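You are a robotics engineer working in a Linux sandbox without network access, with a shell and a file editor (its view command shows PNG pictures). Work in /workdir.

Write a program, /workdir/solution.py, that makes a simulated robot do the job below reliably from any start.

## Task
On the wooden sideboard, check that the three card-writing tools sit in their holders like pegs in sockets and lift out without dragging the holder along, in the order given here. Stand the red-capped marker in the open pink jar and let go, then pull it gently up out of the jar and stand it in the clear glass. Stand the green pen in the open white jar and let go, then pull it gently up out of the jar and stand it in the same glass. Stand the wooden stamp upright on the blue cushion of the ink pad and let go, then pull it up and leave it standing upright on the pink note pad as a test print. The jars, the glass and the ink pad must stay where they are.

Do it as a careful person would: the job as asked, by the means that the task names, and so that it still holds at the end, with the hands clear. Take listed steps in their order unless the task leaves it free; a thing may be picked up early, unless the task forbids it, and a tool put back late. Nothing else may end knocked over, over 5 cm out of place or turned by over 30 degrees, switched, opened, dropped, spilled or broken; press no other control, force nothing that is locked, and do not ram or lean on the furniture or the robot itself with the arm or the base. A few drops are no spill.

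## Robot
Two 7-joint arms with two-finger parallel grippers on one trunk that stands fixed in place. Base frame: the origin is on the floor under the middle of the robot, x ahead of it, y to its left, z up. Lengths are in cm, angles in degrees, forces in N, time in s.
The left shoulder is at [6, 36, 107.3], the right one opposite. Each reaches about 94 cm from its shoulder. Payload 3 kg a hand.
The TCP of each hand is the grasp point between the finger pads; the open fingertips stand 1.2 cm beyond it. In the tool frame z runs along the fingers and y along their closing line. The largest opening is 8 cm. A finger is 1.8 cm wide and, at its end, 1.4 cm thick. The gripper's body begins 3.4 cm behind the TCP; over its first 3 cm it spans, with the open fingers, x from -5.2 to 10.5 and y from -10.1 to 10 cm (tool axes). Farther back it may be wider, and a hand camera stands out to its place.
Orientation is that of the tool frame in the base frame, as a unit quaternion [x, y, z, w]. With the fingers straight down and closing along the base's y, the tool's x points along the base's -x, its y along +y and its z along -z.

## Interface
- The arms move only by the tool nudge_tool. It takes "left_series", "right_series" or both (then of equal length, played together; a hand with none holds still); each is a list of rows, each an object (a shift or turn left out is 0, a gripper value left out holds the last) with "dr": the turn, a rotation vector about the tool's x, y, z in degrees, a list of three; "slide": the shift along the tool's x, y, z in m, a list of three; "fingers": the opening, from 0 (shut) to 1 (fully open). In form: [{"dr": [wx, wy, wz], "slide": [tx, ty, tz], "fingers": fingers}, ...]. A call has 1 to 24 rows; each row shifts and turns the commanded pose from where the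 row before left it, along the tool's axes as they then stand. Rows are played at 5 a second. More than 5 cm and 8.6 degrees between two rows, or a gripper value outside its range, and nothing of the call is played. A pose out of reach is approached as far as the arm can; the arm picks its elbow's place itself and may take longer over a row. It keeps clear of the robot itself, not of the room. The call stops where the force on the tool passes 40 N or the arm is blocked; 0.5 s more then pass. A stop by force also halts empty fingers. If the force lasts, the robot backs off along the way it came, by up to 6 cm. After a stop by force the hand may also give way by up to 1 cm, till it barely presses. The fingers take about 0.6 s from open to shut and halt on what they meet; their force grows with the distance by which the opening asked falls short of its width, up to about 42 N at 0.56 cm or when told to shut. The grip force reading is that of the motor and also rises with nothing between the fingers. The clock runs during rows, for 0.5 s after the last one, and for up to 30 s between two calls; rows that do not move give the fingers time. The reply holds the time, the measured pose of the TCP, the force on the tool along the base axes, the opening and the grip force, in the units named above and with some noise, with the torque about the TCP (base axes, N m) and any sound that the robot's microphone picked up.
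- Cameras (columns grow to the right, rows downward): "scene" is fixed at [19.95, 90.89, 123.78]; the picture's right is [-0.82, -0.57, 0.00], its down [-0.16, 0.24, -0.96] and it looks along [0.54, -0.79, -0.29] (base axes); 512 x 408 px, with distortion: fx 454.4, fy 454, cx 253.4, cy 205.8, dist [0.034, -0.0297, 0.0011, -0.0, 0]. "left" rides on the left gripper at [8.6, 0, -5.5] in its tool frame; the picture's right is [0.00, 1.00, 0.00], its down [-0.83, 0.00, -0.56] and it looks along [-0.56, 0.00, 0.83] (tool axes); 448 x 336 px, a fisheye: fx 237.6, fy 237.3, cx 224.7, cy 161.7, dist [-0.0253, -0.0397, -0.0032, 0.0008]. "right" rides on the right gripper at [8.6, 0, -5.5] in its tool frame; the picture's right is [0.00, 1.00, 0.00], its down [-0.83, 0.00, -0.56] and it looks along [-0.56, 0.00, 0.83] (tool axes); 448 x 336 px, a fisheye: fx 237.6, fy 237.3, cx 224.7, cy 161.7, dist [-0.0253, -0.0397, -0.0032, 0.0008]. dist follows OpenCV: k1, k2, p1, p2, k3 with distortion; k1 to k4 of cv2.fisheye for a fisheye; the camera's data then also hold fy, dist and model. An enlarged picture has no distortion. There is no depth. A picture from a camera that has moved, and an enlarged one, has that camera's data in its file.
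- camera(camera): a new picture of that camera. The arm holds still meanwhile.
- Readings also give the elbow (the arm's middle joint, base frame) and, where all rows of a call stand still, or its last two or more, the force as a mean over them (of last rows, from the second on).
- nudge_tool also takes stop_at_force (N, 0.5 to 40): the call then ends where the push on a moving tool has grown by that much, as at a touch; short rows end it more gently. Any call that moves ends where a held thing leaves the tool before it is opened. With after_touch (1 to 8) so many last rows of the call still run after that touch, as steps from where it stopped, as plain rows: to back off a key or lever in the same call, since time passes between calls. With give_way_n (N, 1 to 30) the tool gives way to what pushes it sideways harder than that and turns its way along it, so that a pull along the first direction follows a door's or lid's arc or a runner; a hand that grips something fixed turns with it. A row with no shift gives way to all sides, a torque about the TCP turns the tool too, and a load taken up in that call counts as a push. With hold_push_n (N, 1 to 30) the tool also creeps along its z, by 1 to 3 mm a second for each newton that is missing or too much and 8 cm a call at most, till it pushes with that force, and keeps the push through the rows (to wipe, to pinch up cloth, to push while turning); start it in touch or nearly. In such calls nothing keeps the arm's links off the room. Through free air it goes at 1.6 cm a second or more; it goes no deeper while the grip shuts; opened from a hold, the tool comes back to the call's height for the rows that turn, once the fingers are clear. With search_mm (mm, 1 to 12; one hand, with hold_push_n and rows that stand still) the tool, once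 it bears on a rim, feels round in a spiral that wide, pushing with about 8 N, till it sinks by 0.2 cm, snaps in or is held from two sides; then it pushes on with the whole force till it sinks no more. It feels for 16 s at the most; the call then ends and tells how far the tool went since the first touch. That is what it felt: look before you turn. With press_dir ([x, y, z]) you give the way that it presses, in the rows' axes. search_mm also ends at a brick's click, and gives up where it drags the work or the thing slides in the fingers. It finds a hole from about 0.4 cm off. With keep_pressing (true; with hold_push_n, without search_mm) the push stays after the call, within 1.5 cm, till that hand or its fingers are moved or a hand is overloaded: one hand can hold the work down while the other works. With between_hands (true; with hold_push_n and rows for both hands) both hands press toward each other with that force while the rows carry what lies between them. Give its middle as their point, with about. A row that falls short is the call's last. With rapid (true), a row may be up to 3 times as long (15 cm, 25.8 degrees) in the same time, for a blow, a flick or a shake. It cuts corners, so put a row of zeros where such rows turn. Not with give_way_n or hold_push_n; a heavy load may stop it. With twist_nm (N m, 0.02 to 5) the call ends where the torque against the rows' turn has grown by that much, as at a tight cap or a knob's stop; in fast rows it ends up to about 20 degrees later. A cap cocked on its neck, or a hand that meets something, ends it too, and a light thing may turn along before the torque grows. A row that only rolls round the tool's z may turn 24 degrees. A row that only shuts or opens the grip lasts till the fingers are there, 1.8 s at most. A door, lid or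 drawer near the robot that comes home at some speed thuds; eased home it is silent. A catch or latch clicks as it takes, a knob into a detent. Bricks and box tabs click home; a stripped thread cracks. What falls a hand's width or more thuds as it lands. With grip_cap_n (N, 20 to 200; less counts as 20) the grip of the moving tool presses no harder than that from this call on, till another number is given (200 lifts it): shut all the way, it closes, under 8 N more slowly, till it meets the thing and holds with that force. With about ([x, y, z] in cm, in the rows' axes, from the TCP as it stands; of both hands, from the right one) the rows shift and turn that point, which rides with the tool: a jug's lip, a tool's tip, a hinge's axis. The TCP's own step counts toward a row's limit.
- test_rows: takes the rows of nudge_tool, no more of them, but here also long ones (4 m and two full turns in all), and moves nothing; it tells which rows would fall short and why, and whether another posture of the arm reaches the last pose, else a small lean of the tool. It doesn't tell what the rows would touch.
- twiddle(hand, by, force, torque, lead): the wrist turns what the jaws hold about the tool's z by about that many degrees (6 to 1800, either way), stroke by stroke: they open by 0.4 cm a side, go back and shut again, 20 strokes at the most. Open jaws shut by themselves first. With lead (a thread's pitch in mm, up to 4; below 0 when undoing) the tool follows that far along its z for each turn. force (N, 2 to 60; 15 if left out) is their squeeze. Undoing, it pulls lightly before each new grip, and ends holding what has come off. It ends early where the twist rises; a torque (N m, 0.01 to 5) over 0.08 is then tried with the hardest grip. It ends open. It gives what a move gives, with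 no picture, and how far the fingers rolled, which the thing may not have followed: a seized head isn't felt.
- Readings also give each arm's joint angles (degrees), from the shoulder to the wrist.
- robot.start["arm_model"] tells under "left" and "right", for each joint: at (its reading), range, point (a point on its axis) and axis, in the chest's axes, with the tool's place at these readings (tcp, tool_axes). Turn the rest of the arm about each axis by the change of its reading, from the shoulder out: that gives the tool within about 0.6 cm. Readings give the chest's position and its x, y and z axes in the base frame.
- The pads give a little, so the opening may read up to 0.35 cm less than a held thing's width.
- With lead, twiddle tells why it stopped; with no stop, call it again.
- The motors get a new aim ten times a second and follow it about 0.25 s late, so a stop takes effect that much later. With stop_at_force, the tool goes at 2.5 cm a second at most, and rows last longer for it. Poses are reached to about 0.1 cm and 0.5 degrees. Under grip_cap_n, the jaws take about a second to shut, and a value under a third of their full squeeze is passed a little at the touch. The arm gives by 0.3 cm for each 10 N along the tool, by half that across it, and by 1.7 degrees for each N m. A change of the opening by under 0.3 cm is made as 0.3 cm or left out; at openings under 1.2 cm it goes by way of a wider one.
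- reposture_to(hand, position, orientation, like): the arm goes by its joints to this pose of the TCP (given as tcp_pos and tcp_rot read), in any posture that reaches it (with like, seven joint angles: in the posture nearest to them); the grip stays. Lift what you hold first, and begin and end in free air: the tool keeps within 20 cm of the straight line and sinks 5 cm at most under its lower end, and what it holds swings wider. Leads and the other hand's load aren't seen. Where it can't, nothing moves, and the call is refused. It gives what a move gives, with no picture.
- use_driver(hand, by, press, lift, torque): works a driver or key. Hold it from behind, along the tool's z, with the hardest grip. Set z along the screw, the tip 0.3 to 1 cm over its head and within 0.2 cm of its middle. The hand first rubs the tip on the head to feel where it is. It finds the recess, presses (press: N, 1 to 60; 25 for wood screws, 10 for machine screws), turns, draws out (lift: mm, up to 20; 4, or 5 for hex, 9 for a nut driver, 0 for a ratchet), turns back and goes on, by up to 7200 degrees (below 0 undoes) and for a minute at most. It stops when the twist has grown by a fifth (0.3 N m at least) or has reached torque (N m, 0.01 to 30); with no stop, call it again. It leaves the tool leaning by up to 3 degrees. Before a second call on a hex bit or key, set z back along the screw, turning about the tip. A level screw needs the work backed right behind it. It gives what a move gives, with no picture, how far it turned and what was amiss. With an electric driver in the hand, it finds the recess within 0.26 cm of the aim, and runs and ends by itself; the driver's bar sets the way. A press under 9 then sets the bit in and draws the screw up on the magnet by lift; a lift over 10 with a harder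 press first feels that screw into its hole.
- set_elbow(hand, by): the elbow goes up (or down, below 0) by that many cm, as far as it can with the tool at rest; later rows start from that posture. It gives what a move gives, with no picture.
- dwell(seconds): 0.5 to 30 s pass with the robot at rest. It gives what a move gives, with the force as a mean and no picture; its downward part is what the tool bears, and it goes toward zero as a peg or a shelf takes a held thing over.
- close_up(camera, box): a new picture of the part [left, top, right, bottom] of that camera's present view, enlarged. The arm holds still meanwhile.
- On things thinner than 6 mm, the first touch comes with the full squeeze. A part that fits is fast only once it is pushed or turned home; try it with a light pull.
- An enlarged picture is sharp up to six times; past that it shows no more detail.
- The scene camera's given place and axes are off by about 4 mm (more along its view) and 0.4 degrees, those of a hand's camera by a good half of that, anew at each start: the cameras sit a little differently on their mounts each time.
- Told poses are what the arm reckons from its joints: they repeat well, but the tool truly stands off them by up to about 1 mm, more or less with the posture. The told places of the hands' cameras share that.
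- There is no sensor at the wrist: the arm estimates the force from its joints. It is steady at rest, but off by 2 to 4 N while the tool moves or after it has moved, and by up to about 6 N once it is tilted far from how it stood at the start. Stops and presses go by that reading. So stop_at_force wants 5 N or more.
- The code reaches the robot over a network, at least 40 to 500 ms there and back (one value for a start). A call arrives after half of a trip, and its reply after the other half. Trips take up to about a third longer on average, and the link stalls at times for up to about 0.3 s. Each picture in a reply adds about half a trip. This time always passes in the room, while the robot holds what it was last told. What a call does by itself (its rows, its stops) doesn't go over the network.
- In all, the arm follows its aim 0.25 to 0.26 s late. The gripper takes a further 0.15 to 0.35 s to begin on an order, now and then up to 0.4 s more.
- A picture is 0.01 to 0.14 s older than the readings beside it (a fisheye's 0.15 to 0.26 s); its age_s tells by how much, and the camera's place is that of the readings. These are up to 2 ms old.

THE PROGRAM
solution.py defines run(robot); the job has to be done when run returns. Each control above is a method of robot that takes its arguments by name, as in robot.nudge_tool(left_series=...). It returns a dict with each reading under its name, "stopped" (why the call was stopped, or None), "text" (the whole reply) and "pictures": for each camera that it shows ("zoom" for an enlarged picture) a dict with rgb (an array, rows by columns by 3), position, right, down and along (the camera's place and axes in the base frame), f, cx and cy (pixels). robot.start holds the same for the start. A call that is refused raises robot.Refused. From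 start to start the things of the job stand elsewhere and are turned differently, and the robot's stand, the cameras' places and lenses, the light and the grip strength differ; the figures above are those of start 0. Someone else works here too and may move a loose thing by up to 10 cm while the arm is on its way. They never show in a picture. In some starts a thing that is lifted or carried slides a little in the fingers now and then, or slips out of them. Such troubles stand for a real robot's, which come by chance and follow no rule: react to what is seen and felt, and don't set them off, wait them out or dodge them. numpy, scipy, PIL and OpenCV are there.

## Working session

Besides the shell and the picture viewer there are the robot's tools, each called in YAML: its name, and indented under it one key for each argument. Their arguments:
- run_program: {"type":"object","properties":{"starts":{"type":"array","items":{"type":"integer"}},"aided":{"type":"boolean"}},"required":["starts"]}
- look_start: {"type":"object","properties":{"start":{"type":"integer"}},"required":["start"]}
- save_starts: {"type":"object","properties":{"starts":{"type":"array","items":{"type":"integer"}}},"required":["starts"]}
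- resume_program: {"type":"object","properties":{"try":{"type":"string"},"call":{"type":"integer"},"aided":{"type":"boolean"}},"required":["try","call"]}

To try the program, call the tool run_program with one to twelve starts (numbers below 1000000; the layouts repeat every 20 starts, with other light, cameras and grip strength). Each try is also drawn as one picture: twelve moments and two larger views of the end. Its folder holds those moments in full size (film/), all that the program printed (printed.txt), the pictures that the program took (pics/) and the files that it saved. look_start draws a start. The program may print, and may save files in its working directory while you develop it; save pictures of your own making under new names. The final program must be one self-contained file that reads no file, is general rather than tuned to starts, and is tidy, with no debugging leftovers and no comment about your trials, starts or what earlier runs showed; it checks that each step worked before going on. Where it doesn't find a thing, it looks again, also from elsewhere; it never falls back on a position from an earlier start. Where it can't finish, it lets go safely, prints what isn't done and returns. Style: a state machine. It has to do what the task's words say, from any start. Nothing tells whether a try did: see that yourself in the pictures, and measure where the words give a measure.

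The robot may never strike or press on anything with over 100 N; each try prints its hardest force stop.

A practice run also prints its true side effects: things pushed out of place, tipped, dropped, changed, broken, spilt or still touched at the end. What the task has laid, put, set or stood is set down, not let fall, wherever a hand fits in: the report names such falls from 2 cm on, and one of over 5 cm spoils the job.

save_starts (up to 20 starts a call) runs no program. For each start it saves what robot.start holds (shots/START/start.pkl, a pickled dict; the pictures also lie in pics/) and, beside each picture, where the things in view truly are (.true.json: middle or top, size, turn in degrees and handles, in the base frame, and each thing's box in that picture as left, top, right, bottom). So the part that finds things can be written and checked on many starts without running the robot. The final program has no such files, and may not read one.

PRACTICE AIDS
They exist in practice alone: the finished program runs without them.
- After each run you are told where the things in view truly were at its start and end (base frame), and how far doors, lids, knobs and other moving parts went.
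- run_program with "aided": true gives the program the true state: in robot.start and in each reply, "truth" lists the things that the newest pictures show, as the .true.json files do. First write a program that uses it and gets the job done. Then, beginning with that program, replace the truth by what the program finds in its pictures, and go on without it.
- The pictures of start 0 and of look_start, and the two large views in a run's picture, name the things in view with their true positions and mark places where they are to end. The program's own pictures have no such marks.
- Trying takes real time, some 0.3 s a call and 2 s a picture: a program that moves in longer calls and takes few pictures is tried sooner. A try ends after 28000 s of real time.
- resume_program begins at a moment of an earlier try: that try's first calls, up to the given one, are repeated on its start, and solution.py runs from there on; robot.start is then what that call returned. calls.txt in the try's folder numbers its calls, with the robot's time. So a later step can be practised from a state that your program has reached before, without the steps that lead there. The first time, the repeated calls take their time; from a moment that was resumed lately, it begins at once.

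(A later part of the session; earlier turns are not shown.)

View /workdir/dev/t.png

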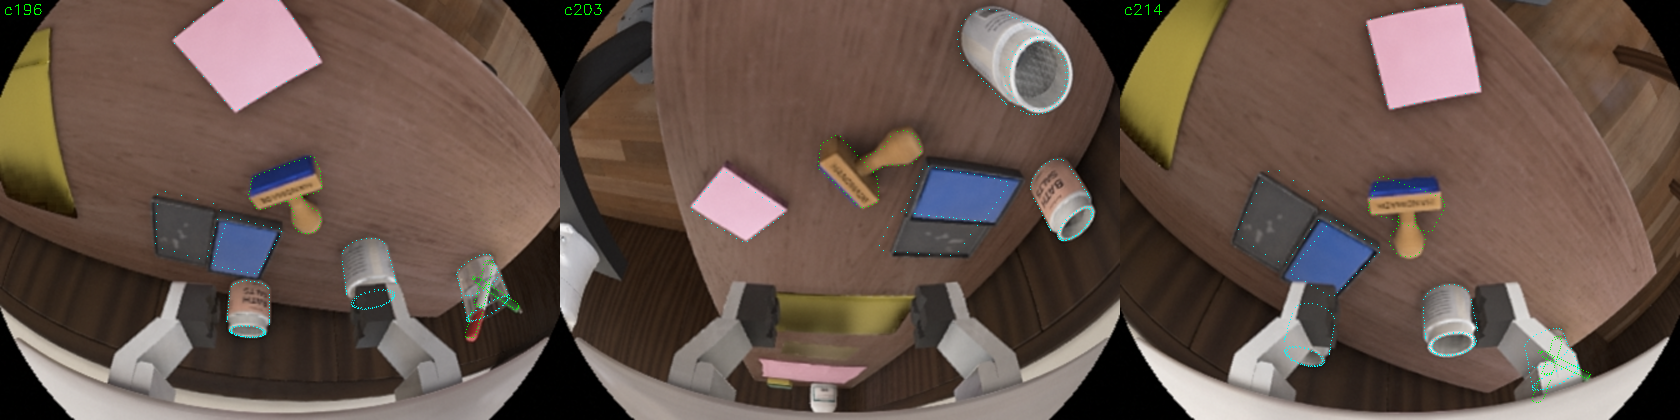

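```bash
cd /workdir && ls src dev && wc -l src/* && cat dev/mk.sh && dev/mk.sh && cat src/1_*.py src/2_*.py
```

```text
dev:
base.py
c1.py
cupset.py
d1.py
exp1.py
exp2.py
g1.py
g2.py
g3.py
h1.py
hook.py
index.pkl
j1.py
j2.py
j3.py
j4.py
j5.py
j6.py
j7.py
k1.py
k2.py
k3.py
lg
lib.py
lst.py
m.png
m0.png
m1.png
m2.png
m3.png
m4.png
mk.sh
mkset.py
mont.py
p1.py
p2.py
rec.py
sh1.py
sol.py
sub.py
t.png
t2.png
tile.py
truth.py
v1.py
v2.py
v3.py
v4.py
views.pkl

src:
1_geometry.py
2_models.py
3_arm.py
4_vision.py
5_planning.py
6_finding.py
7_rig.py
8_lookout.py
9_job.py
  117 src/1_geometry.py
  176 src/2_models.py
  110 src/3_arm.py
  224 src/4_vision.py
  371 src/5_planning.py
  191 src/6_finding.py
  155 src/7_rig.py
  160 src/8_lookout.py
  256 src/9_job.py
 1760 total
#!/bin/sh
cd /workdir; cat src/*.py > dev/sol.py; if [ "$1" = final ]; then cp dev/sol.py solution.py; else cat dev/sol.py dev/hook.py > solution.py; fi; python3 -c "import ast;ast.parse(open('solution.py').read())"; wc -l solution.py
1842 solution.py
"""Tries a marker, a pen and a stamp in their holders on a sideboard.

Each tool is set into its first holder, let go, looked at, pulled out again and left in its
second one. Things are found by fitting their outlines to the camera pictures; grips and paths
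are chosen with a model of the arms and of all that stands on the sideboard.

Lengths are in cm and angles in degrees. Poses are 4 x 4 matrices in the base frame, and most
functions take whole stacks of them.
"""
import collections
import copy
import enum
import itertools
from dataclasses import dataclass, field

import cv2
import numpy as np
from scipy.spatial.transform import Rotation

# ---------------------------------------------------------------------------------- geometry

X, Y, Z = np.eye(3)


def norm(v):
    return np.linalg.norm(v, axis=-1)


def unit(v):
    return v / (norm(v)[..., None] + 1e-12)


def ramp(value, low, high):
    return np.clip((value - low) / (high - low), 0, 1)


def compass(degrees):
    """Level unit vectors with these bearings."""
    a = np.radians(degrees)
    return np.stack([np.cos(a), np.sin(a), 0 * a], -1)


def bearing_of(v):
    return np.degrees(np.arctan2(v[..., 1], v[..., 0]))


def pose(position=(0, 0, 0), rotation=np.eye(3)):
    position = np.asarray(position, float)
    out = np.zeros(np.broadcast_shapes(position.shape[:-1], rotation.shape[:-2]) + (4, 4))
    out[..., :3, :3], out[..., :3, 3], out[..., 3, 3] = rotation, position, 1
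    return out


def rotation(vector):
    """Rotation matrices for rotation vectors."""
    vector = np.asarray(vector, float)
    matrices = Rotation.from_rotvec(vector.reshape(-1, 3), degrees=True).as_matrix()
    return matrices.reshape(vector.shape + (3,))


def rotation_vector(matrix):
    vectors = Rotation.from_matrix(matrix.reshape(-1, 3, 3)).as_rotvec(degrees=True)
    return vectors.reshape(matrix.shape[:-1])


def turn(axis, degrees):
    return pose(rotation=rotation(np.asarray(degrees, float)[..., None] * axis))


def aimed(position, direction):
    """Poses whose z is swung from the vertical to this direction by the shortest way."""
    direction = unit(direction)
    angle = np.degrees(np.arccos(np.clip(direction[..., 2:], -1, 1)))
    return pose(position, rotation(unit(np.cross(Z, direction) + 1e-9 * X) * angle))


def origin(poses):
    return poses[..., :3, 3]


def axis_of(poses):
    return poses[..., :3, 2]


def shifted(poses, by):
    return pose(origin(poses) + by, poses[..., :3, :3])


def inverse(poses):
    back = poses[..., :3, :3].swapaxes(-1, -2)
    return pose(-(back @ poses[..., :3, 3:])[..., 0], back)


def carry(poses, points):
    """Points (..., m, 3) given in the frames of the poses, in the base frame."""
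    return points @ poses[..., :3, :3].swapaxes(-1, -2) + poses[..., None, :3, 3]


def blend(start, end, fractions):
    """Poses on the straight way from start to end."""
    fractions = np.asarray(fractions, float)[:, None]
    swing = rotation_vector(end[:3, :3] @ start[:3, :3].T)
    return pose(origin(start) + fractions * (origin(end) - origin(start)),
                rotation(fractions * swing) @ start[:3, :3])


def apart(a, b):
    """The distance and the angle between two poses."""
    swing = rotation_vector(a[..., :3, :3] @ b[..., :3, :3].swapaxes(-1, -2))
    return norm(origin(a) - origin(b)), norm(swing)


def grid(*ranges):
    """All combinations of the values, as one array for each range."""
    return [g.ravel() for g in np.meshgrid(*ranges, indexing="ij")]


# -------------------------------------------------------------------------------- the things

COLOURS = ("red", "white", "green", "dark", "blue", "pink", "wood", "grey", "light", "any")
FIXED, FACING, MIRRORED = range(3)


def edge(colour, point, along, depth, radius=0.0, half=(0, 0, 0), frame=FIXED):
    """One sample of an outline. Seen from the camera, the colour lies left of along, up to the given depth.

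    The outline of a solid depends on where it is seen from. So the point is pushed outward by a
    radius, or to the corner of a box with these half sizes. A FACING sample is given with x toward
    the camera; so is a MIRRORED one, but with x away from a camera that lies below it.
    """
    return [*point, *along, *half, radius, depth, frame, COLOURS.index(colour)]


def midpoints(low, high, step):
    count = max(1, round((high - low) / step))
    return low + (np.arange(count) + 0.5) * (high - low) / count


def flanks(colour, bottom, top, radius, top_radius=None, step=0.5):
    """Both sides of a cylinder or cone about z."""
    heights = midpoints(bottom, top, step)
    radii = np.interp(heights, (bottom, top), (radius, top_radius or radius))
    return [edge(colour, Z * height, Z * sign, r, r) for height, r in zip(heights, radii) for sign in (-1, 1)]


def arc(colour, height, radius, first, last, step=12, depth=2.0, sense=1, frame=MIRRORED):
    """A part of a circle about z, between two angles from the way to the camera."""
    return [edge(colour, radius * compass(angle) + Z * height, sense * compass(angle + 90), depth, frame=frame)
            for angle in midpoints(first, last, step)]


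def end_face(colour, height, outward, radius, depth=2.0):
    return arc(colour, height, radius, 90 * outward + 15, 90 * outward + 165, 30, depth)


def band(colour, height, outward, radius):
    """Where a colour ends along a cylinder."""
    return arc(colour, height, radius, -45, 45, 30, sense=-outward, frame=FACING)


def rim(colour, height, radius, width):
    """A thin line round z that stands out against both of its sides."""
    return [sample for sense in (1, -1)
            for sample in arc(colour, height, radius + sense * width / 2, 0, 360, 12, width / 2, sense)]


def dome(colour, height, radius):
    """The upper half of a ball."""
    return [edge(colour, Z * height, np.sin(a) * unit(Z - X) - np.cos(a) * Y, radius, radius, frame=MIRRORED)
            for a in np.radians(midpoints(-90, 90, 15))]


def block(colour, centre, half, step=0.8):
    """The outline of a box; with no thickness, that of its top."""
    return [edge(colour, centre + offset * along, sign * along, min(half[:2]), half=half * (1 - along))
            for along, reach in zip((X, Y, Z), half) if reach
            for offset in midpoints(-reach, reach, step) for sign in (-1, 1)]


@dataclass
class Model:
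    """The looks and the shape of a thing, in a frame whose z runs along its axis."""
    outline: list
    key: tuple                # a colour, and a point of the thing that has it
    cylinders: list           # radius, bottom, top
    boxes: list = ()          # centre, half sizes
    symmetry: float = 0       # the turn after which it looks the same on the table; 0 for any
    restings: tuple = (pose(),)      # the poses in which it can rest on the origin, the usual one first
    floor: float = 0.0        # holders: the height at which a tool stands in or on it,
    mouth: float = 0.0        # the inner radius at the rim
    bore: float = 0.0         # and that at the floor,
    opaque: float = 0.0       # and up to where it hides what stands in it

    def __post_init__(self):
        self.outline = np.array(self.outline, float)

    @property
    def radius(self):
        return self.cylinders[0][0]

    @property
    def bottom(self):
        return self.cylinders[0][1]

    @property
    def top(self):
        return self.cylinders[0][2]

    def balls(self):
        """Balls (x, y, z, radius) that fill the thing out."""
        balls = [[0, 0, z, r] for r, low, high in self.cylinders
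                 for z in np.linspace(low + r, high - r, 2 + int((high - low) / 1.2))]
        for centre, half in self.boxes:
            r = half[2]
            xs, ys = grid(*(np.linspace(r - h, h - r, 1 + int(h / r)) for h in half[:2]))
            balls += [[centre[0] + x, centre[1] + y, centre[2], r] for x, y in zip(xs, ys)]
        return np.array(balls, float)

    def distance(self, points):
        """The signed distance from the thing of points in its own frame."""
        radial = np.hypot(points[..., 0], points[..., 1])
        excess = [np.stack([radial - r, np.abs(points[..., 2] - (low + high) / 2) - (high - low) / 2], -1)
                  for r, low, high in self.cylinders]
        excess += [np.abs(points - centre) - half for centre, half in self.boxes]
        return np.min([norm(np.maximum(e, 0)) + np.minimum(e.max(-1), 0) for e in excess], 0)


JAR = Model(
    arc("white", 6.9, 2.58, 90, 270) + rim("light", 6.9, 2.44, 0.28) + flanks("white", 4.6, 5.6, 3.0, step=0.2)
    + flanks("any", 0.4, 4.6, 3.0) + arc("any", 0.1, 2.9, -78, 78),
    ("white", Z * 5.6), [(3.0, 0, 6.9)], floor=0.4, mouth=2.3, bore=2.7, opaque=6.9)
MODELS = {
    "marker": Model(
        flanks("red", -6.7, -6.0, 0.85) + flanks("white", -5.8, 1.7, 0.87) + flanks("red", 2.3, 6.6, 0.9)
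        + end_face("red", -6.75, -1, 0.78, 0.4) + end_face("red", 6.72, 1, 0.82)
        + band("white", -5.95, -1, 0.87) + band("white", 1.87, 1, 0.87) + band("red", 2.12, -1, 0.9),
        ("red", Z * 4.4), [(0.9, -6.75, 6.75)], symmetry=360, restings=(aimed(Z * 0.9, X),)),
    "pen": Model(
        flanks("green", -6.0, 2.2, 0.5) + flanks("dark", 2.4, 5.4, 0.5) + flanks("any", 5.6, 6.6, 0.3, 0.15)
        + end_face("green", -6.2, -1, 0.42) + band("green", 2.3, 1, 0.5) + band("dark", 5.5, 1, 0.4),
        ("green", Z * -3.0), [(0.5, -7.1, 7.1)], symmetry=360, restings=(aimed(Z * 0.5, X),)),
    "stamp": Model(
        block("wood", Z * 1.2, (3.1, 1.45, 0.9), 0.5) + flanks("wood", 2.9, 4.7, 0.7)
        + flanks("wood", 4.7, 6.0, 0.7, 1.42, 0.4) + dome("wood", 6.25, 1.42),
        ("wood", Z * 6.2), [(1.42, 0, 7.7)], [(Z * 1.05, (3.1, 1.45, 1.05))], symmetry=360,
        restings=(pose(), aimed(Z * 1.45, Y), aimed(Z * 3.65, X - 0.38 * Z))),
    "pink jar": JAR,
    "white jar": JAR,
    "glass": Model(
        rim("any", 9.1, 3.9, 0.3) + flanks("grey", 1.2, 4.5, 3.5, 3.6) + flanks("any", 4.5, 9.0, 3.8, 4.0, 0.9)
        + arc("grey", 1.1, 3.55, -78, 78) + arc("grey", 4.55, 3.42, 102, 258),
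        ("grey", Z * 2.8), [(4.0, 0, 9.2)], floor=1.2, mouth=3.7, bore=3.2, opaque=4.5),
    "ink pad": Model(
        block("blue", Z * 1.3, (4.85, 2.95, 0)) + block("dark", np.array([0, 7.2, 0.4]), (5.3, 3.4, 0), 1.6),
        ("blue", Z * 1.4), [], [(Z * 0.8, (5.5, 3.6, 0.8)), (np.array([0, 7.2, 0.4]), (5.5, 3.6, 0.4))],
        symmetry=360, floor=1.4),
    "note pad": Model(
        block("pink", Z * 0.95, (3.8, 3.8, 0)), ("pink", Z * 1.0), [], [(Z * 0.5, (3.8, 3.8, 0.5))],
        symmetry=90, floor=1.0),
}


@dataclass
class Sideboard:
    """The top of the sideboard. Its frame lies on the back edge, with x toward the wall."""
    frame: np.ndarray
    ends: tuple
    HEIGHT = 82.0
    DEPTH = 44.4
    WALL = 2.5       # the least room behind the back edge
    REACH = 85.0     # the far end lies beyond the arms' reach

    @property
    def height(self):
        return self.frame[2, 3]

    @property
    def bearing(self):
        return bearing_of(self.frame[:3, 0])

    def local(self, points):
        return (points - origin(self.frame)) @ self.frame[:3, :3]

    def inset(self, points):
        """How far inside the edges of the top the points lie, seen from above."""
        x, y, _ = np.moveaxis(self.local(points), -1, 0)
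        return np.min([-x, x + self.DEPTH, y - self.ends[0], self.ends[1] - y], 0)

    def spots(self, step):
        x, y = grid(np.arange(-self.DEPTH, 0, step), np.arange(*self.ends, step))
        return carry(self.frame, np.stack([x, y, 0 * x], -1))
```

```bash
cd /workdir && cat src/3_*.py src/4_*.py
```

```text
# ---------------------------------------------------------------------------------- the arms

PAD = 0.3            # the middle of the finger pads, beyond the TCP
FINGERTIPS = np.array([[x, y, 1.2] for x in (-0.9, 0.9) for y in (-1, 1)])
PALM = np.array(
    [[x, y, -4.3, 0.9] for x in (-1.0, 1.0) for y in np.linspace(-9.2, 9.2, 13)]
    + [[0, y, z, r] for z, r in ((-6.4, 2.5), (-8.6, 2.9)) for y in np.linspace(-7.6, 7.6, 7)]
    + [[-4.3, y, z, 1.1] for y in (-1.6, 0, 1.6) for z in (-5.2, -7.6)]
    + [[9.3, 0, -6.6, 2.1], [6.8, 0, -7.9, 1.0], [4.8, 0, -8.9, 1.0]]
    + [[0, 0, -13, 4.8], [0, 6.3, -12.7, 3.2], [0, -7, -11.5, 2.5], [0, 0, -18, 4.8], [0, 0, -23, 4.8]])
HAND_ROUGHLY = np.array([[0, 0, -5, 11.5], [0, 0, -19, 8], [0, 0, 5, 8]])
FINGER_EDGE = np.array([[0.76, 2.79, -1.97], [0.61, 1.74, -0.21], [0.61, 1.7, 1.24],      # round its bright part,
                        [0.61, 1.15, 1.28], [0.61, 1.13, -0.25], [-1.19, 1.13, -0.25]])   # from the pad's face
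CAMERA = pose([8.6, 0, -5.5], rotation(Y * -34.2))


def hand_balls(opening):
    """Balls (x, y, z, radius) that fill out the hand, in the tool frame."""
    finger = np.array([[x, y, z, 0.55] for x in (-0.35, 0.35) for y in (0.55, 0.9) for z in (0.65, -0.3)]
                      + [[0, 1.4, -1.4, 0.9], [0, 1.8, -2.6, 1.0]]) + [0, opening / 2, 0, 0]
    return np.vstack([finger, finger * [1, -1, 1, 1], PALM])


def carry_balls(poses, balls):
    centres = carry(poses, balls[:, :3])
    return np.concatenate([centres, np.broadcast_to(balls[:, 3:], centres.shape[:-1] + (1,))], -1)


class Arm:
    """The kinematics of one arm, for stacks of joint angles."""

    def __init__(self, name, start):
        model = start["arm_model"][name]
        chest, axes = np.array(start["chest position"]), np.array(start["chest axes"])
        self.name = name
        self.at = np.array(model["at"])
        self.low, self.high = np.array(model["range"]).T
        self.axes = unit(np.array(model["axis"]) @ axes)
        self.points = chest + np.array(model["point"]) @ axes
        tool_axes = Rotation.from_matrix((np.array(model["tool_axes"]) @ axes).T).as_matrix()
        self.tool = pose(chest + np.array(model["tcp"]) @ axes, tool_axes)
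        self.shoulder = self.points[0]
        self.crosses = np.cross(np.eye(3), self.axes[:, None])

    def chain(self, joints):
        """The tool poses, and the joints' points and axes."""
        angles = np.radians(joints - self.at)[..., None, None]
        turned, shift = np.eye(3), np.zeros(joints.shape[:-1] + (3,))
        points, axes = [], []
        for i, k in enumerate(self.crosses):
            a = angles[..., i, :, :]
            points.append(turned @ self.points[i] + shift)
            turned = turned @ (np.eye(3) + np.sin(a) * k + (1 - np.cos(a)) * (k @ k))
            axes.append(turned @ self.axes[i])
            shift = points[-1] - turned @ self.points[i]
        return pose(shift, turned) @ self.tool, np.stack(points, -2), np.stack(axes, -2)

    def balls(self, joints):
        """Balls that fill out the arm from the upper arm to the wrist."""
        _, points, axes = self.chain(joints)
        shoulder, upper, elbow, wrist, hub = (points[..., i, :] for i in (1, 2, 3, 4, 6))
        back = axes[..., 4, :] * np.sign(self.axes[4] @ (self.points[3] - self.points[4]))
        side = axes[..., 5, :]
        parts = [((shoulder + upper) / 2, 7), (upper, 6.5), (elbow + 4 * side, 6.5), (elbow - 4 * side, 6.5)]
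        parts += [(wrist + d * back, 5.6) for d in (22, 29, 36)]
        parts += [(wrist + d * back + s * side, r) for d, s, r in
                  ((0, 0, 5.2), (0, 4, 5), (0, 8, 5), (7, 7.5, 4), (14, 6, 4.2))]
        return np.stack([np.concatenate([c, np.full(c.shape[:-1] + (1,), r)], -1) for c, r in parts], -2)

    def follow(self, goals, joints, rounds=12, relax=0.0):
        """The joint angles for the goals, from near the given ones, and which goals are met.

        With relax the spare freedom is used to come to an easy, elbow-up posture.
        """
        easy = np.array([0, 0, 1, 0, 1, 0, 0])
        for left in range(rounds, -1, -1):
            tool, points, axes = self.chain(joints)
            swing = rotation_vector(goals[:, :3, :3] @ tool[:, :3, :3].swapaxes(1, 2))
            error = np.hstack([(origin(goals) - origin(tool)) / 25, np.radians(swing)])
            if left == 0:
                return joints, (norm(error[:, :3]) < 0.1 / 25) & (norm(swing) < 0.5)
            jacobian = np.concatenate([np.cross(axes, origin(tool)[:, None] - points) / 25, axes], -1)
            strain = ramp(joints, self.high - 35, self.high) - ramp(-joints, -self.low - 35, -self.low)
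            drift = -(relax if left > 4 else 0) * (easy * np.radians(joints) * 0.4 + strain)
            error *= np.minimum(1, 0.6 / (norm(error)[:, None] + 1e-9))
            error -= np.einsum("nji,nj->ni", jacobian, drift)
            square = jacobian.swapaxes(1, 2) @ jacobian + 0.002 * np.eye(6)
            step = (jacobian @ np.linalg.solve(square, error[..., None]))[..., 0] + drift
            joints = np.clip(joints + np.degrees(step), self.low + 3, self.high - 3)

    def solve(self, goals):
        """Easy joint angles for the goals, and which goals are met."""
        wrist = origin(goals) - 21 * axis_of(goals) - self.shoulder
        stretch = ramp(norm(wrist), 40, 80)
        joints = np.zeros((len(goals), 7))
        joints[:, 0] = np.degrees(np.arctan2(wrist[:, 1], wrist[:, 0])) * np.sign(self.axes[0, 2])
        joints[:, 1], joints[:, 3], joints[:, 5] = 60 * stretch - 5, 140 - 85 * stretch, 45
        tool, _, axes = self.chain(joints)
        wanted = rotation(np.degrees(np.cross(axis_of(goals), axis_of(tool)))) @ goals[:, :3, :3]
        roll = (rotation_vector(wanted @ tool[:, :3, :3].swapaxes(1, 2)) * axes[:, 6]).sum(1)
        middle = (self.low[6] + self.high[6]) / 2
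        joints[:, 6] = np.clip((roll - middle + 180) % 360 + middle - 180, self.low[6], self.high[6])
        return self.follow(goals, joints, rounds=22, relax=0.3)

    def slack(self, joints):
        """How far the postures are from the joints' limits and from a stretched elbow."""
        room = np.minimum(joints - self.low, self.high - joints).min(-1)
        return np.minimum(room, joints[..., 3] - 24)


# ------------------------------------------------------------------------------------ vision

RANDOM = np.random.default_rng(0)
WOOD = np.array([0.25, -0.05, -0.2])      # the logarithms of its red, green and blue, in neutral light


class View:
    """A picture, its camera, and how strongly each pixel shows each of the COLOURS.

    Colours are judged against the wood around them, which cancels the light and the colour cast.
    """

    def __init__(self, picture, robot_balls, correction=0.0):
        self.picture = picture
        self.eye = np.array(picture["position"], float) + correction
        self.axes = np.array([picture["right"], picture["down"], picture["along"]], float)
        self.rgb = np.asarray(picture["rgb"], np.float32)
        self.rows, self.columns = self.rgb.shape[:2]
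        self.logs = np.log(cv2.GaussianBlur(self.rgb, (0, 0), 0.7) + 4)
        self.clear = self.unblocked(robot_balls)
        self.maps = None

    def project(self, points):
        local = (points - self.eye) @ self.axes.T
        x, y, z = local[..., 0], local[..., 1], local[..., 2]
        k, radius = self.picture.get("dist"), np.hypot(x, y) + 1e-9
        if self.picture.get("model") == "fisheye":
            t = np.arctan2(radius, z)
            scale = t * np.polyval([k[3], k[2], k[1], k[0], 1], t * t) / radius
            x, y, ahead = x * scale, y * scale, t < 1.03
        else:
            ahead = z > 0.6 * radius
            x, y = x / np.maximum(z, 1e-3), y / np.maximum(z, 1e-3)
            if k is not None:
                r2 = x * x + y * y
                scale = np.polyval([k[4], k[1], k[0], 1], r2)
                x, y = (x * scale + 2 * k[2] * x * y + k[3] * (r2 + 2 * x * x),
                        y * scale + 2 * k[3] * x * y + k[2] * (r2 + 2 * y * y))
        f = self.picture["f"]
        pixels = np.stack([self.picture["cx"] + f * x, self.picture["cy"] + self.picture.get("fy", f) * y], -1)
        return np.where(ahead[..., None], pixels, -1e4).astype(np.float32)

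    def unblocked(self, balls):
        """1 where the balls don't hide the view."""
        mask = np.ones((self.rows, self.columns), np.float32)
        distances = norm(balls[:, :3] - self.eye)
        for pixel, radius, distance in zip(self.project(balls[:, :3]), balls[:, 3], distances):
            if distance > radius + 4.5 and pixel[0] > -1e4:
                size = self.picture["f"] * (radius * 1.1 + 0.4) / np.sqrt(distance ** 2 - radius ** 2)
                cv2.circle(mask, (int(pixel[0]), int(pixel[1])), int(size), 0, -1)
        return mask

    def behind(self, balls):
        """This view, less what the balls hide."""
        view = copy.copy(self)
        view.clear = self.clear * self.unblocked(balls)
        return view

    @staticmethod
    def pick(image, pixels):
        flat = pixels.reshape(-1, 2)
        block = np.resize(flat, (len(flat) // 1024 + 1, 1024, 2))
        values = cv2.remap(image, block, None, cv2.INTER_LINEAR)
        return values.reshape(-1, *image.shape[2:])[:len(flat)].reshape(pixels.shape[:-1] + image.shape[2:])

    def sees(self, pixels):
        return self.pick(self.clear, pixels) > 0.99

    def shows(self, colour, pixels):
        """How strongly the pixels show the colours with these indices."""
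        return self.pick(self.maps, pixels + np.multiply.outer(colour, [0, self.rows]).astype(np.float32))

    @staticmethod
    def tones(logs):
        """Lightness, redness and yellowness."""
        return logs.mean(-1), logs[..., 0] - logs[..., 1], logs[..., 1] - logs[..., 2]

    def wood(self, table_spots):
        """For each pixel, the colour of the bare top around it, with its shade and sheen."""
        pixels = self.project(table_spots)
        pixels = pixels[self.sees(pixels)]
        logs = self.pick(cv2.blur(self.logs, (3, 3)), pixels)
        _, red, yellow = self.tones(logs)
        bare = (red > 0.1) & (red < 0.5) & (yellow > -0.02) & (yellow < 0.4)
        if bare.sum() < 20:
            return np.median(self.logs) + WOOD
        bare = (np.abs(red - np.median(red[bare])) < 0.16) & (np.abs(yellow - np.median(yellow[bare])) < 0.18)
        rows, columns = grid((np.arange(21) + 0.5) * self.rows / 21, (np.arange(28) + 0.5) * self.columns / 28)
        nearest = np.argsort(norm(np.stack([columns, rows], -1)[:, None] - pixels[bare]), 1)[:, :50]
        return cv2.resize(np.median(logs[bare][nearest], 1).reshape(21, 28, 3), (self.columns, self.rows))

    def classify(self, table_spots):
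        light, red, yellow = self.tones(self.logs - self.wood(table_spots))
        neutral = ramp(-red, 0.05, 0.14) * ramp(red, -0.5, -0.38) * ramp(-yellow, -0.08, 0) * ramp(yellow, -0.4, -0.28)
        burnt = ramp(self.rgb[..., 0], 225, 245)
        maps = {
            "red": ramp(red, 0.12, 0.38),
            "white": np.maximum(neutral, burnt * ramp(-yellow, -0.05, 0.03)) * ramp(light, 0.05, 0.45),
            "green": ramp(-red - 0.7 * np.maximum(yellow, 0), 0.08, 0.22) * ramp(yellow, -0.04, 0.08),
            "dark": neutral * ramp(-light, -0.45, -0.15),
            "blue": ramp(-red, 0.15, 0.3) * ramp(-yellow, 0.22, 0.36),
            "pink": np.maximum(ramp(-yellow, 0.03, 0.12) * ramp(red, -0.26, -0.16), burnt) * ramp(light, 0.15, 0.45),
            "wood": ramp(yellow, 0.06, 0.15) * ramp(-yellow, -0.52, -0.4) * ramp(red, -0.17, -0.1) * ramp(light, -1.3, -0.9),
            "grey": neutral * ramp(light, -0.5, -0.1),
            "light": 2 * light,
            "any": 0 * light,
        }
        self.maps = np.vstack([maps[colour] for colour in COLOURS]).astype(np.float32)
        return self

    def trace(self, outline, poses):
        """The outline's points and outward normals at these poses, and how little each is foreshortened."""
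        point, along, half, radius, _, frame, _ = np.split(outline, [3, 6, 9, 10, 11, 12], 1)
        eye = carry(inverse(poses), self.eye[None])
        facing = unit(eye * [1, 1, 0])
        forward = facing * np.where((frame == MIRRORED) & (eye[..., 2:] < point[:, 2:]), -1, 1)
        point, along = (np.where(frame == FIXED, v, v[:, :1] * forward + v[:, 1:2] * np.cross(Z, facing) + v * Z)
                        for v in (point, along))
        normal = np.cross(along, unit(eye - point))
        point = point + radius * unit(normal) + half * np.sign(normal)
        return carry(poses, point), unit(normal) @ poses[:, :3, :3].swapaxes(1, 2), norm(normal)

    def match(self, outline, poses, spread):
        """For each pose and outline sample: its colour contrast, its edge strength, its weight, and if it is seen."""
        depth, colour = outline[:, 10, None], outline[:, 12]
        point, normal, weight = self.trace(outline, poses)
        spread = max(spread, 1.5 * norm(origin(poses) - self.eye).min() / self.picture["f"])
        inner, outer = self.project(point - np.minimum(spread, depth) * normal), self.project(point + spread * normal)
        contrast = np.clip(self.shows(colour, inner) - self.shows(colour, outer), -1, 1)
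        step = norm(self.pick(self.logs, inner) - self.pick(self.logs, outer))
        return contrast, step / (step + 0.3), weight, self.sees(inner) & self.sees(outer)


def agreement(views, outline, poses, spread):
    """How well the outline at each pose agrees with the views: in colour, in edges, and how much is seen."""
    contrast, edges, weight, seen = map(np.array, zip(*(view.match(outline, poses, spread) for view in views)))

    def mean(values, chosen):
        weights = weight * seen * chosen
        return (values * weights).sum((0, 2)) / np.maximum(weights.sum((0, 2)), 0.45 * chosen.sum() + 1e-9)

    colours = outline[:, 12]
    return (mean(contrast, colours != COLOURS.index("any")), mean(edges, colours >= 0),
            ((weight * seen).sum(2) / weight.sum(2)).sum(0))


def fit(views, outline, guess, about, freedom, penalty=None):
    """The pose near the guess that agrees best with the views, by the cross-entropy method.

    freedom holds the likely shifts along and turns about the axes of the frame about.
    """
    freedom = np.asarray(freedom, float)
    mean, scatter = np.zeros(6), np.eye(6)

    def moved(steps):
        steps = steps * freedom
        return about @ pose(steps[..., :3], rotation(steps[..., 3:])) @ inverse(about) @ guess

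    for spread in np.maximum(0.7 * freedom[:3].max() * 0.85 ** np.arange(14), 0.1):
        steps = mean + RANDOM.standard_normal((240, 6)) @ scatter.T
        poses = moved(steps)
        colour, edges, _ = agreement(views, outline, poses, spread)
        score = colour + 0.7 * edges - 0.004 * (steps ** 2 * (freedom > 0)).sum(1)
        best = steps[np.argsort((penalty(poses) if penalty else 0) - score)[:24]]
        covariance = 0.7 * np.cov(best.T) + 0.3 * scatter @ scatter.T
        mean, scatter = best.mean(0), np.linalg.cholesky(covariance + 1e-6 * np.eye(6))
    return moved(mean)


def mount_error(view, hand, opening):
    """How far a hand's camera sits off its given place, in the tool frame, from where it shows the fingers."""
    light, error = view.logs.mean(-1), np.zeros(3)
    for step, count, spread in ((0.1, 9, 2.0), (0.025, 5, 1.2)):
        errors = error + step * np.stack(grid(*[np.arange(-count, count + 1)] * 3), -1)
        scores = 0
        for side in (-1, 1):
            corners = carry(hand, (FINGER_EDGE + Y * opening / 2) * [1, side, 1])
            samples = np.linspace(corners[:-1], corners[1:], 8)[1:-1]
            inward = unit(np.diff(view.project(corners), axis=0))[:, ::-1] * np.float32([side, -side]) * spread
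            pixels = view.project(samples - (errors @ hand[:3, :3].T)[:, None, None])
            scores = scores + np.tanh(view.pick(light, pixels + inward) - view.pick(light, pixels - inward)).mean((1, 2))
        error = errors[scores.argmax()]
    return error if scores.max() > 0.6 else np.zeros(3)


def aim_error(view, known):
    """How far a fixed camera seems to sit off its given place, from where it shows things at known poses."""
    errors = 0.1 * np.stack(grid(*[np.arange(-18, 19)] * 2), -1) @ view.axes[:2]
    scores = sum(np.add(*agreement([view], MODELS[name].outline, shifted(where, -errors), 0.3)[:2])
                 for name, where in known.items())
    return errors[np.argmax(scores - 0.05 * norm(errors))]


def find_sideboard(views):
    """Finds the back edge and the near end of the top, where its wood gives way to what is darker."""
    def drop(points, outward, spread):
        total, count = 0, 0
        for view in views:
            inner, outer = (view.project(points + d * outward) for d in (-spread, spread))
            seen = view.sees(inner) & view.sees(outer)
            inside, outside = view.pick(view.logs, inner), view.pick(view.logs, outer)
            _, red, yellow = view.tones(inside)
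            wooden = ramp(red, 0.1, 0.18) * ramp(yellow, 0, 0.06)
            total = total + (seen * wooden * np.clip(inside[..., 0] - outside[..., 0], -0.4, 0.4)).sum(-1)
            count = count + seen.sum(-1)
        return total, count

    def best_line(bearings, distances, spread):
        bearings, distances = grid(bearings, distances)
        normal, along = compass(bearings)[:, None], compass(bearings + 90)[:, None]
        points = normal * distances[:, None, None] + along * np.arange(-120, 120, 4.0)[:, None] + Z * Sideboard.HEIGHT
        total, count = drop(points, normal, spread)
        best = np.argmax(total / (count + 30))
        return bearings[best], distances[best]

    bearing, distance = best_line(np.arange(-70, 71, 1.5), np.arange(65, 125, 1.0), 1.2)
    bearing, distance = best_line(bearing + np.arange(-2, 2.1, 0.25), distance + np.arange(-2, 2.1, 0.25), 0.4)
    frame = turn(Z, bearing) @ pose([distance, 0, Sideboard.HEIGHT])
    ends = np.arange(0, 110, 0.5)
    lines = ends[:, None, None] * Y - np.arange(1, Sideboard.DEPTH - 1, 1.5)[:, None] * X
    total, count = drop(carry(frame, lines), frame[:3, 1], 1.0)
    return Sideboard(frame, (-Sideboard.REACH, ends[np.argmax(total / (count + 15))]))
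```

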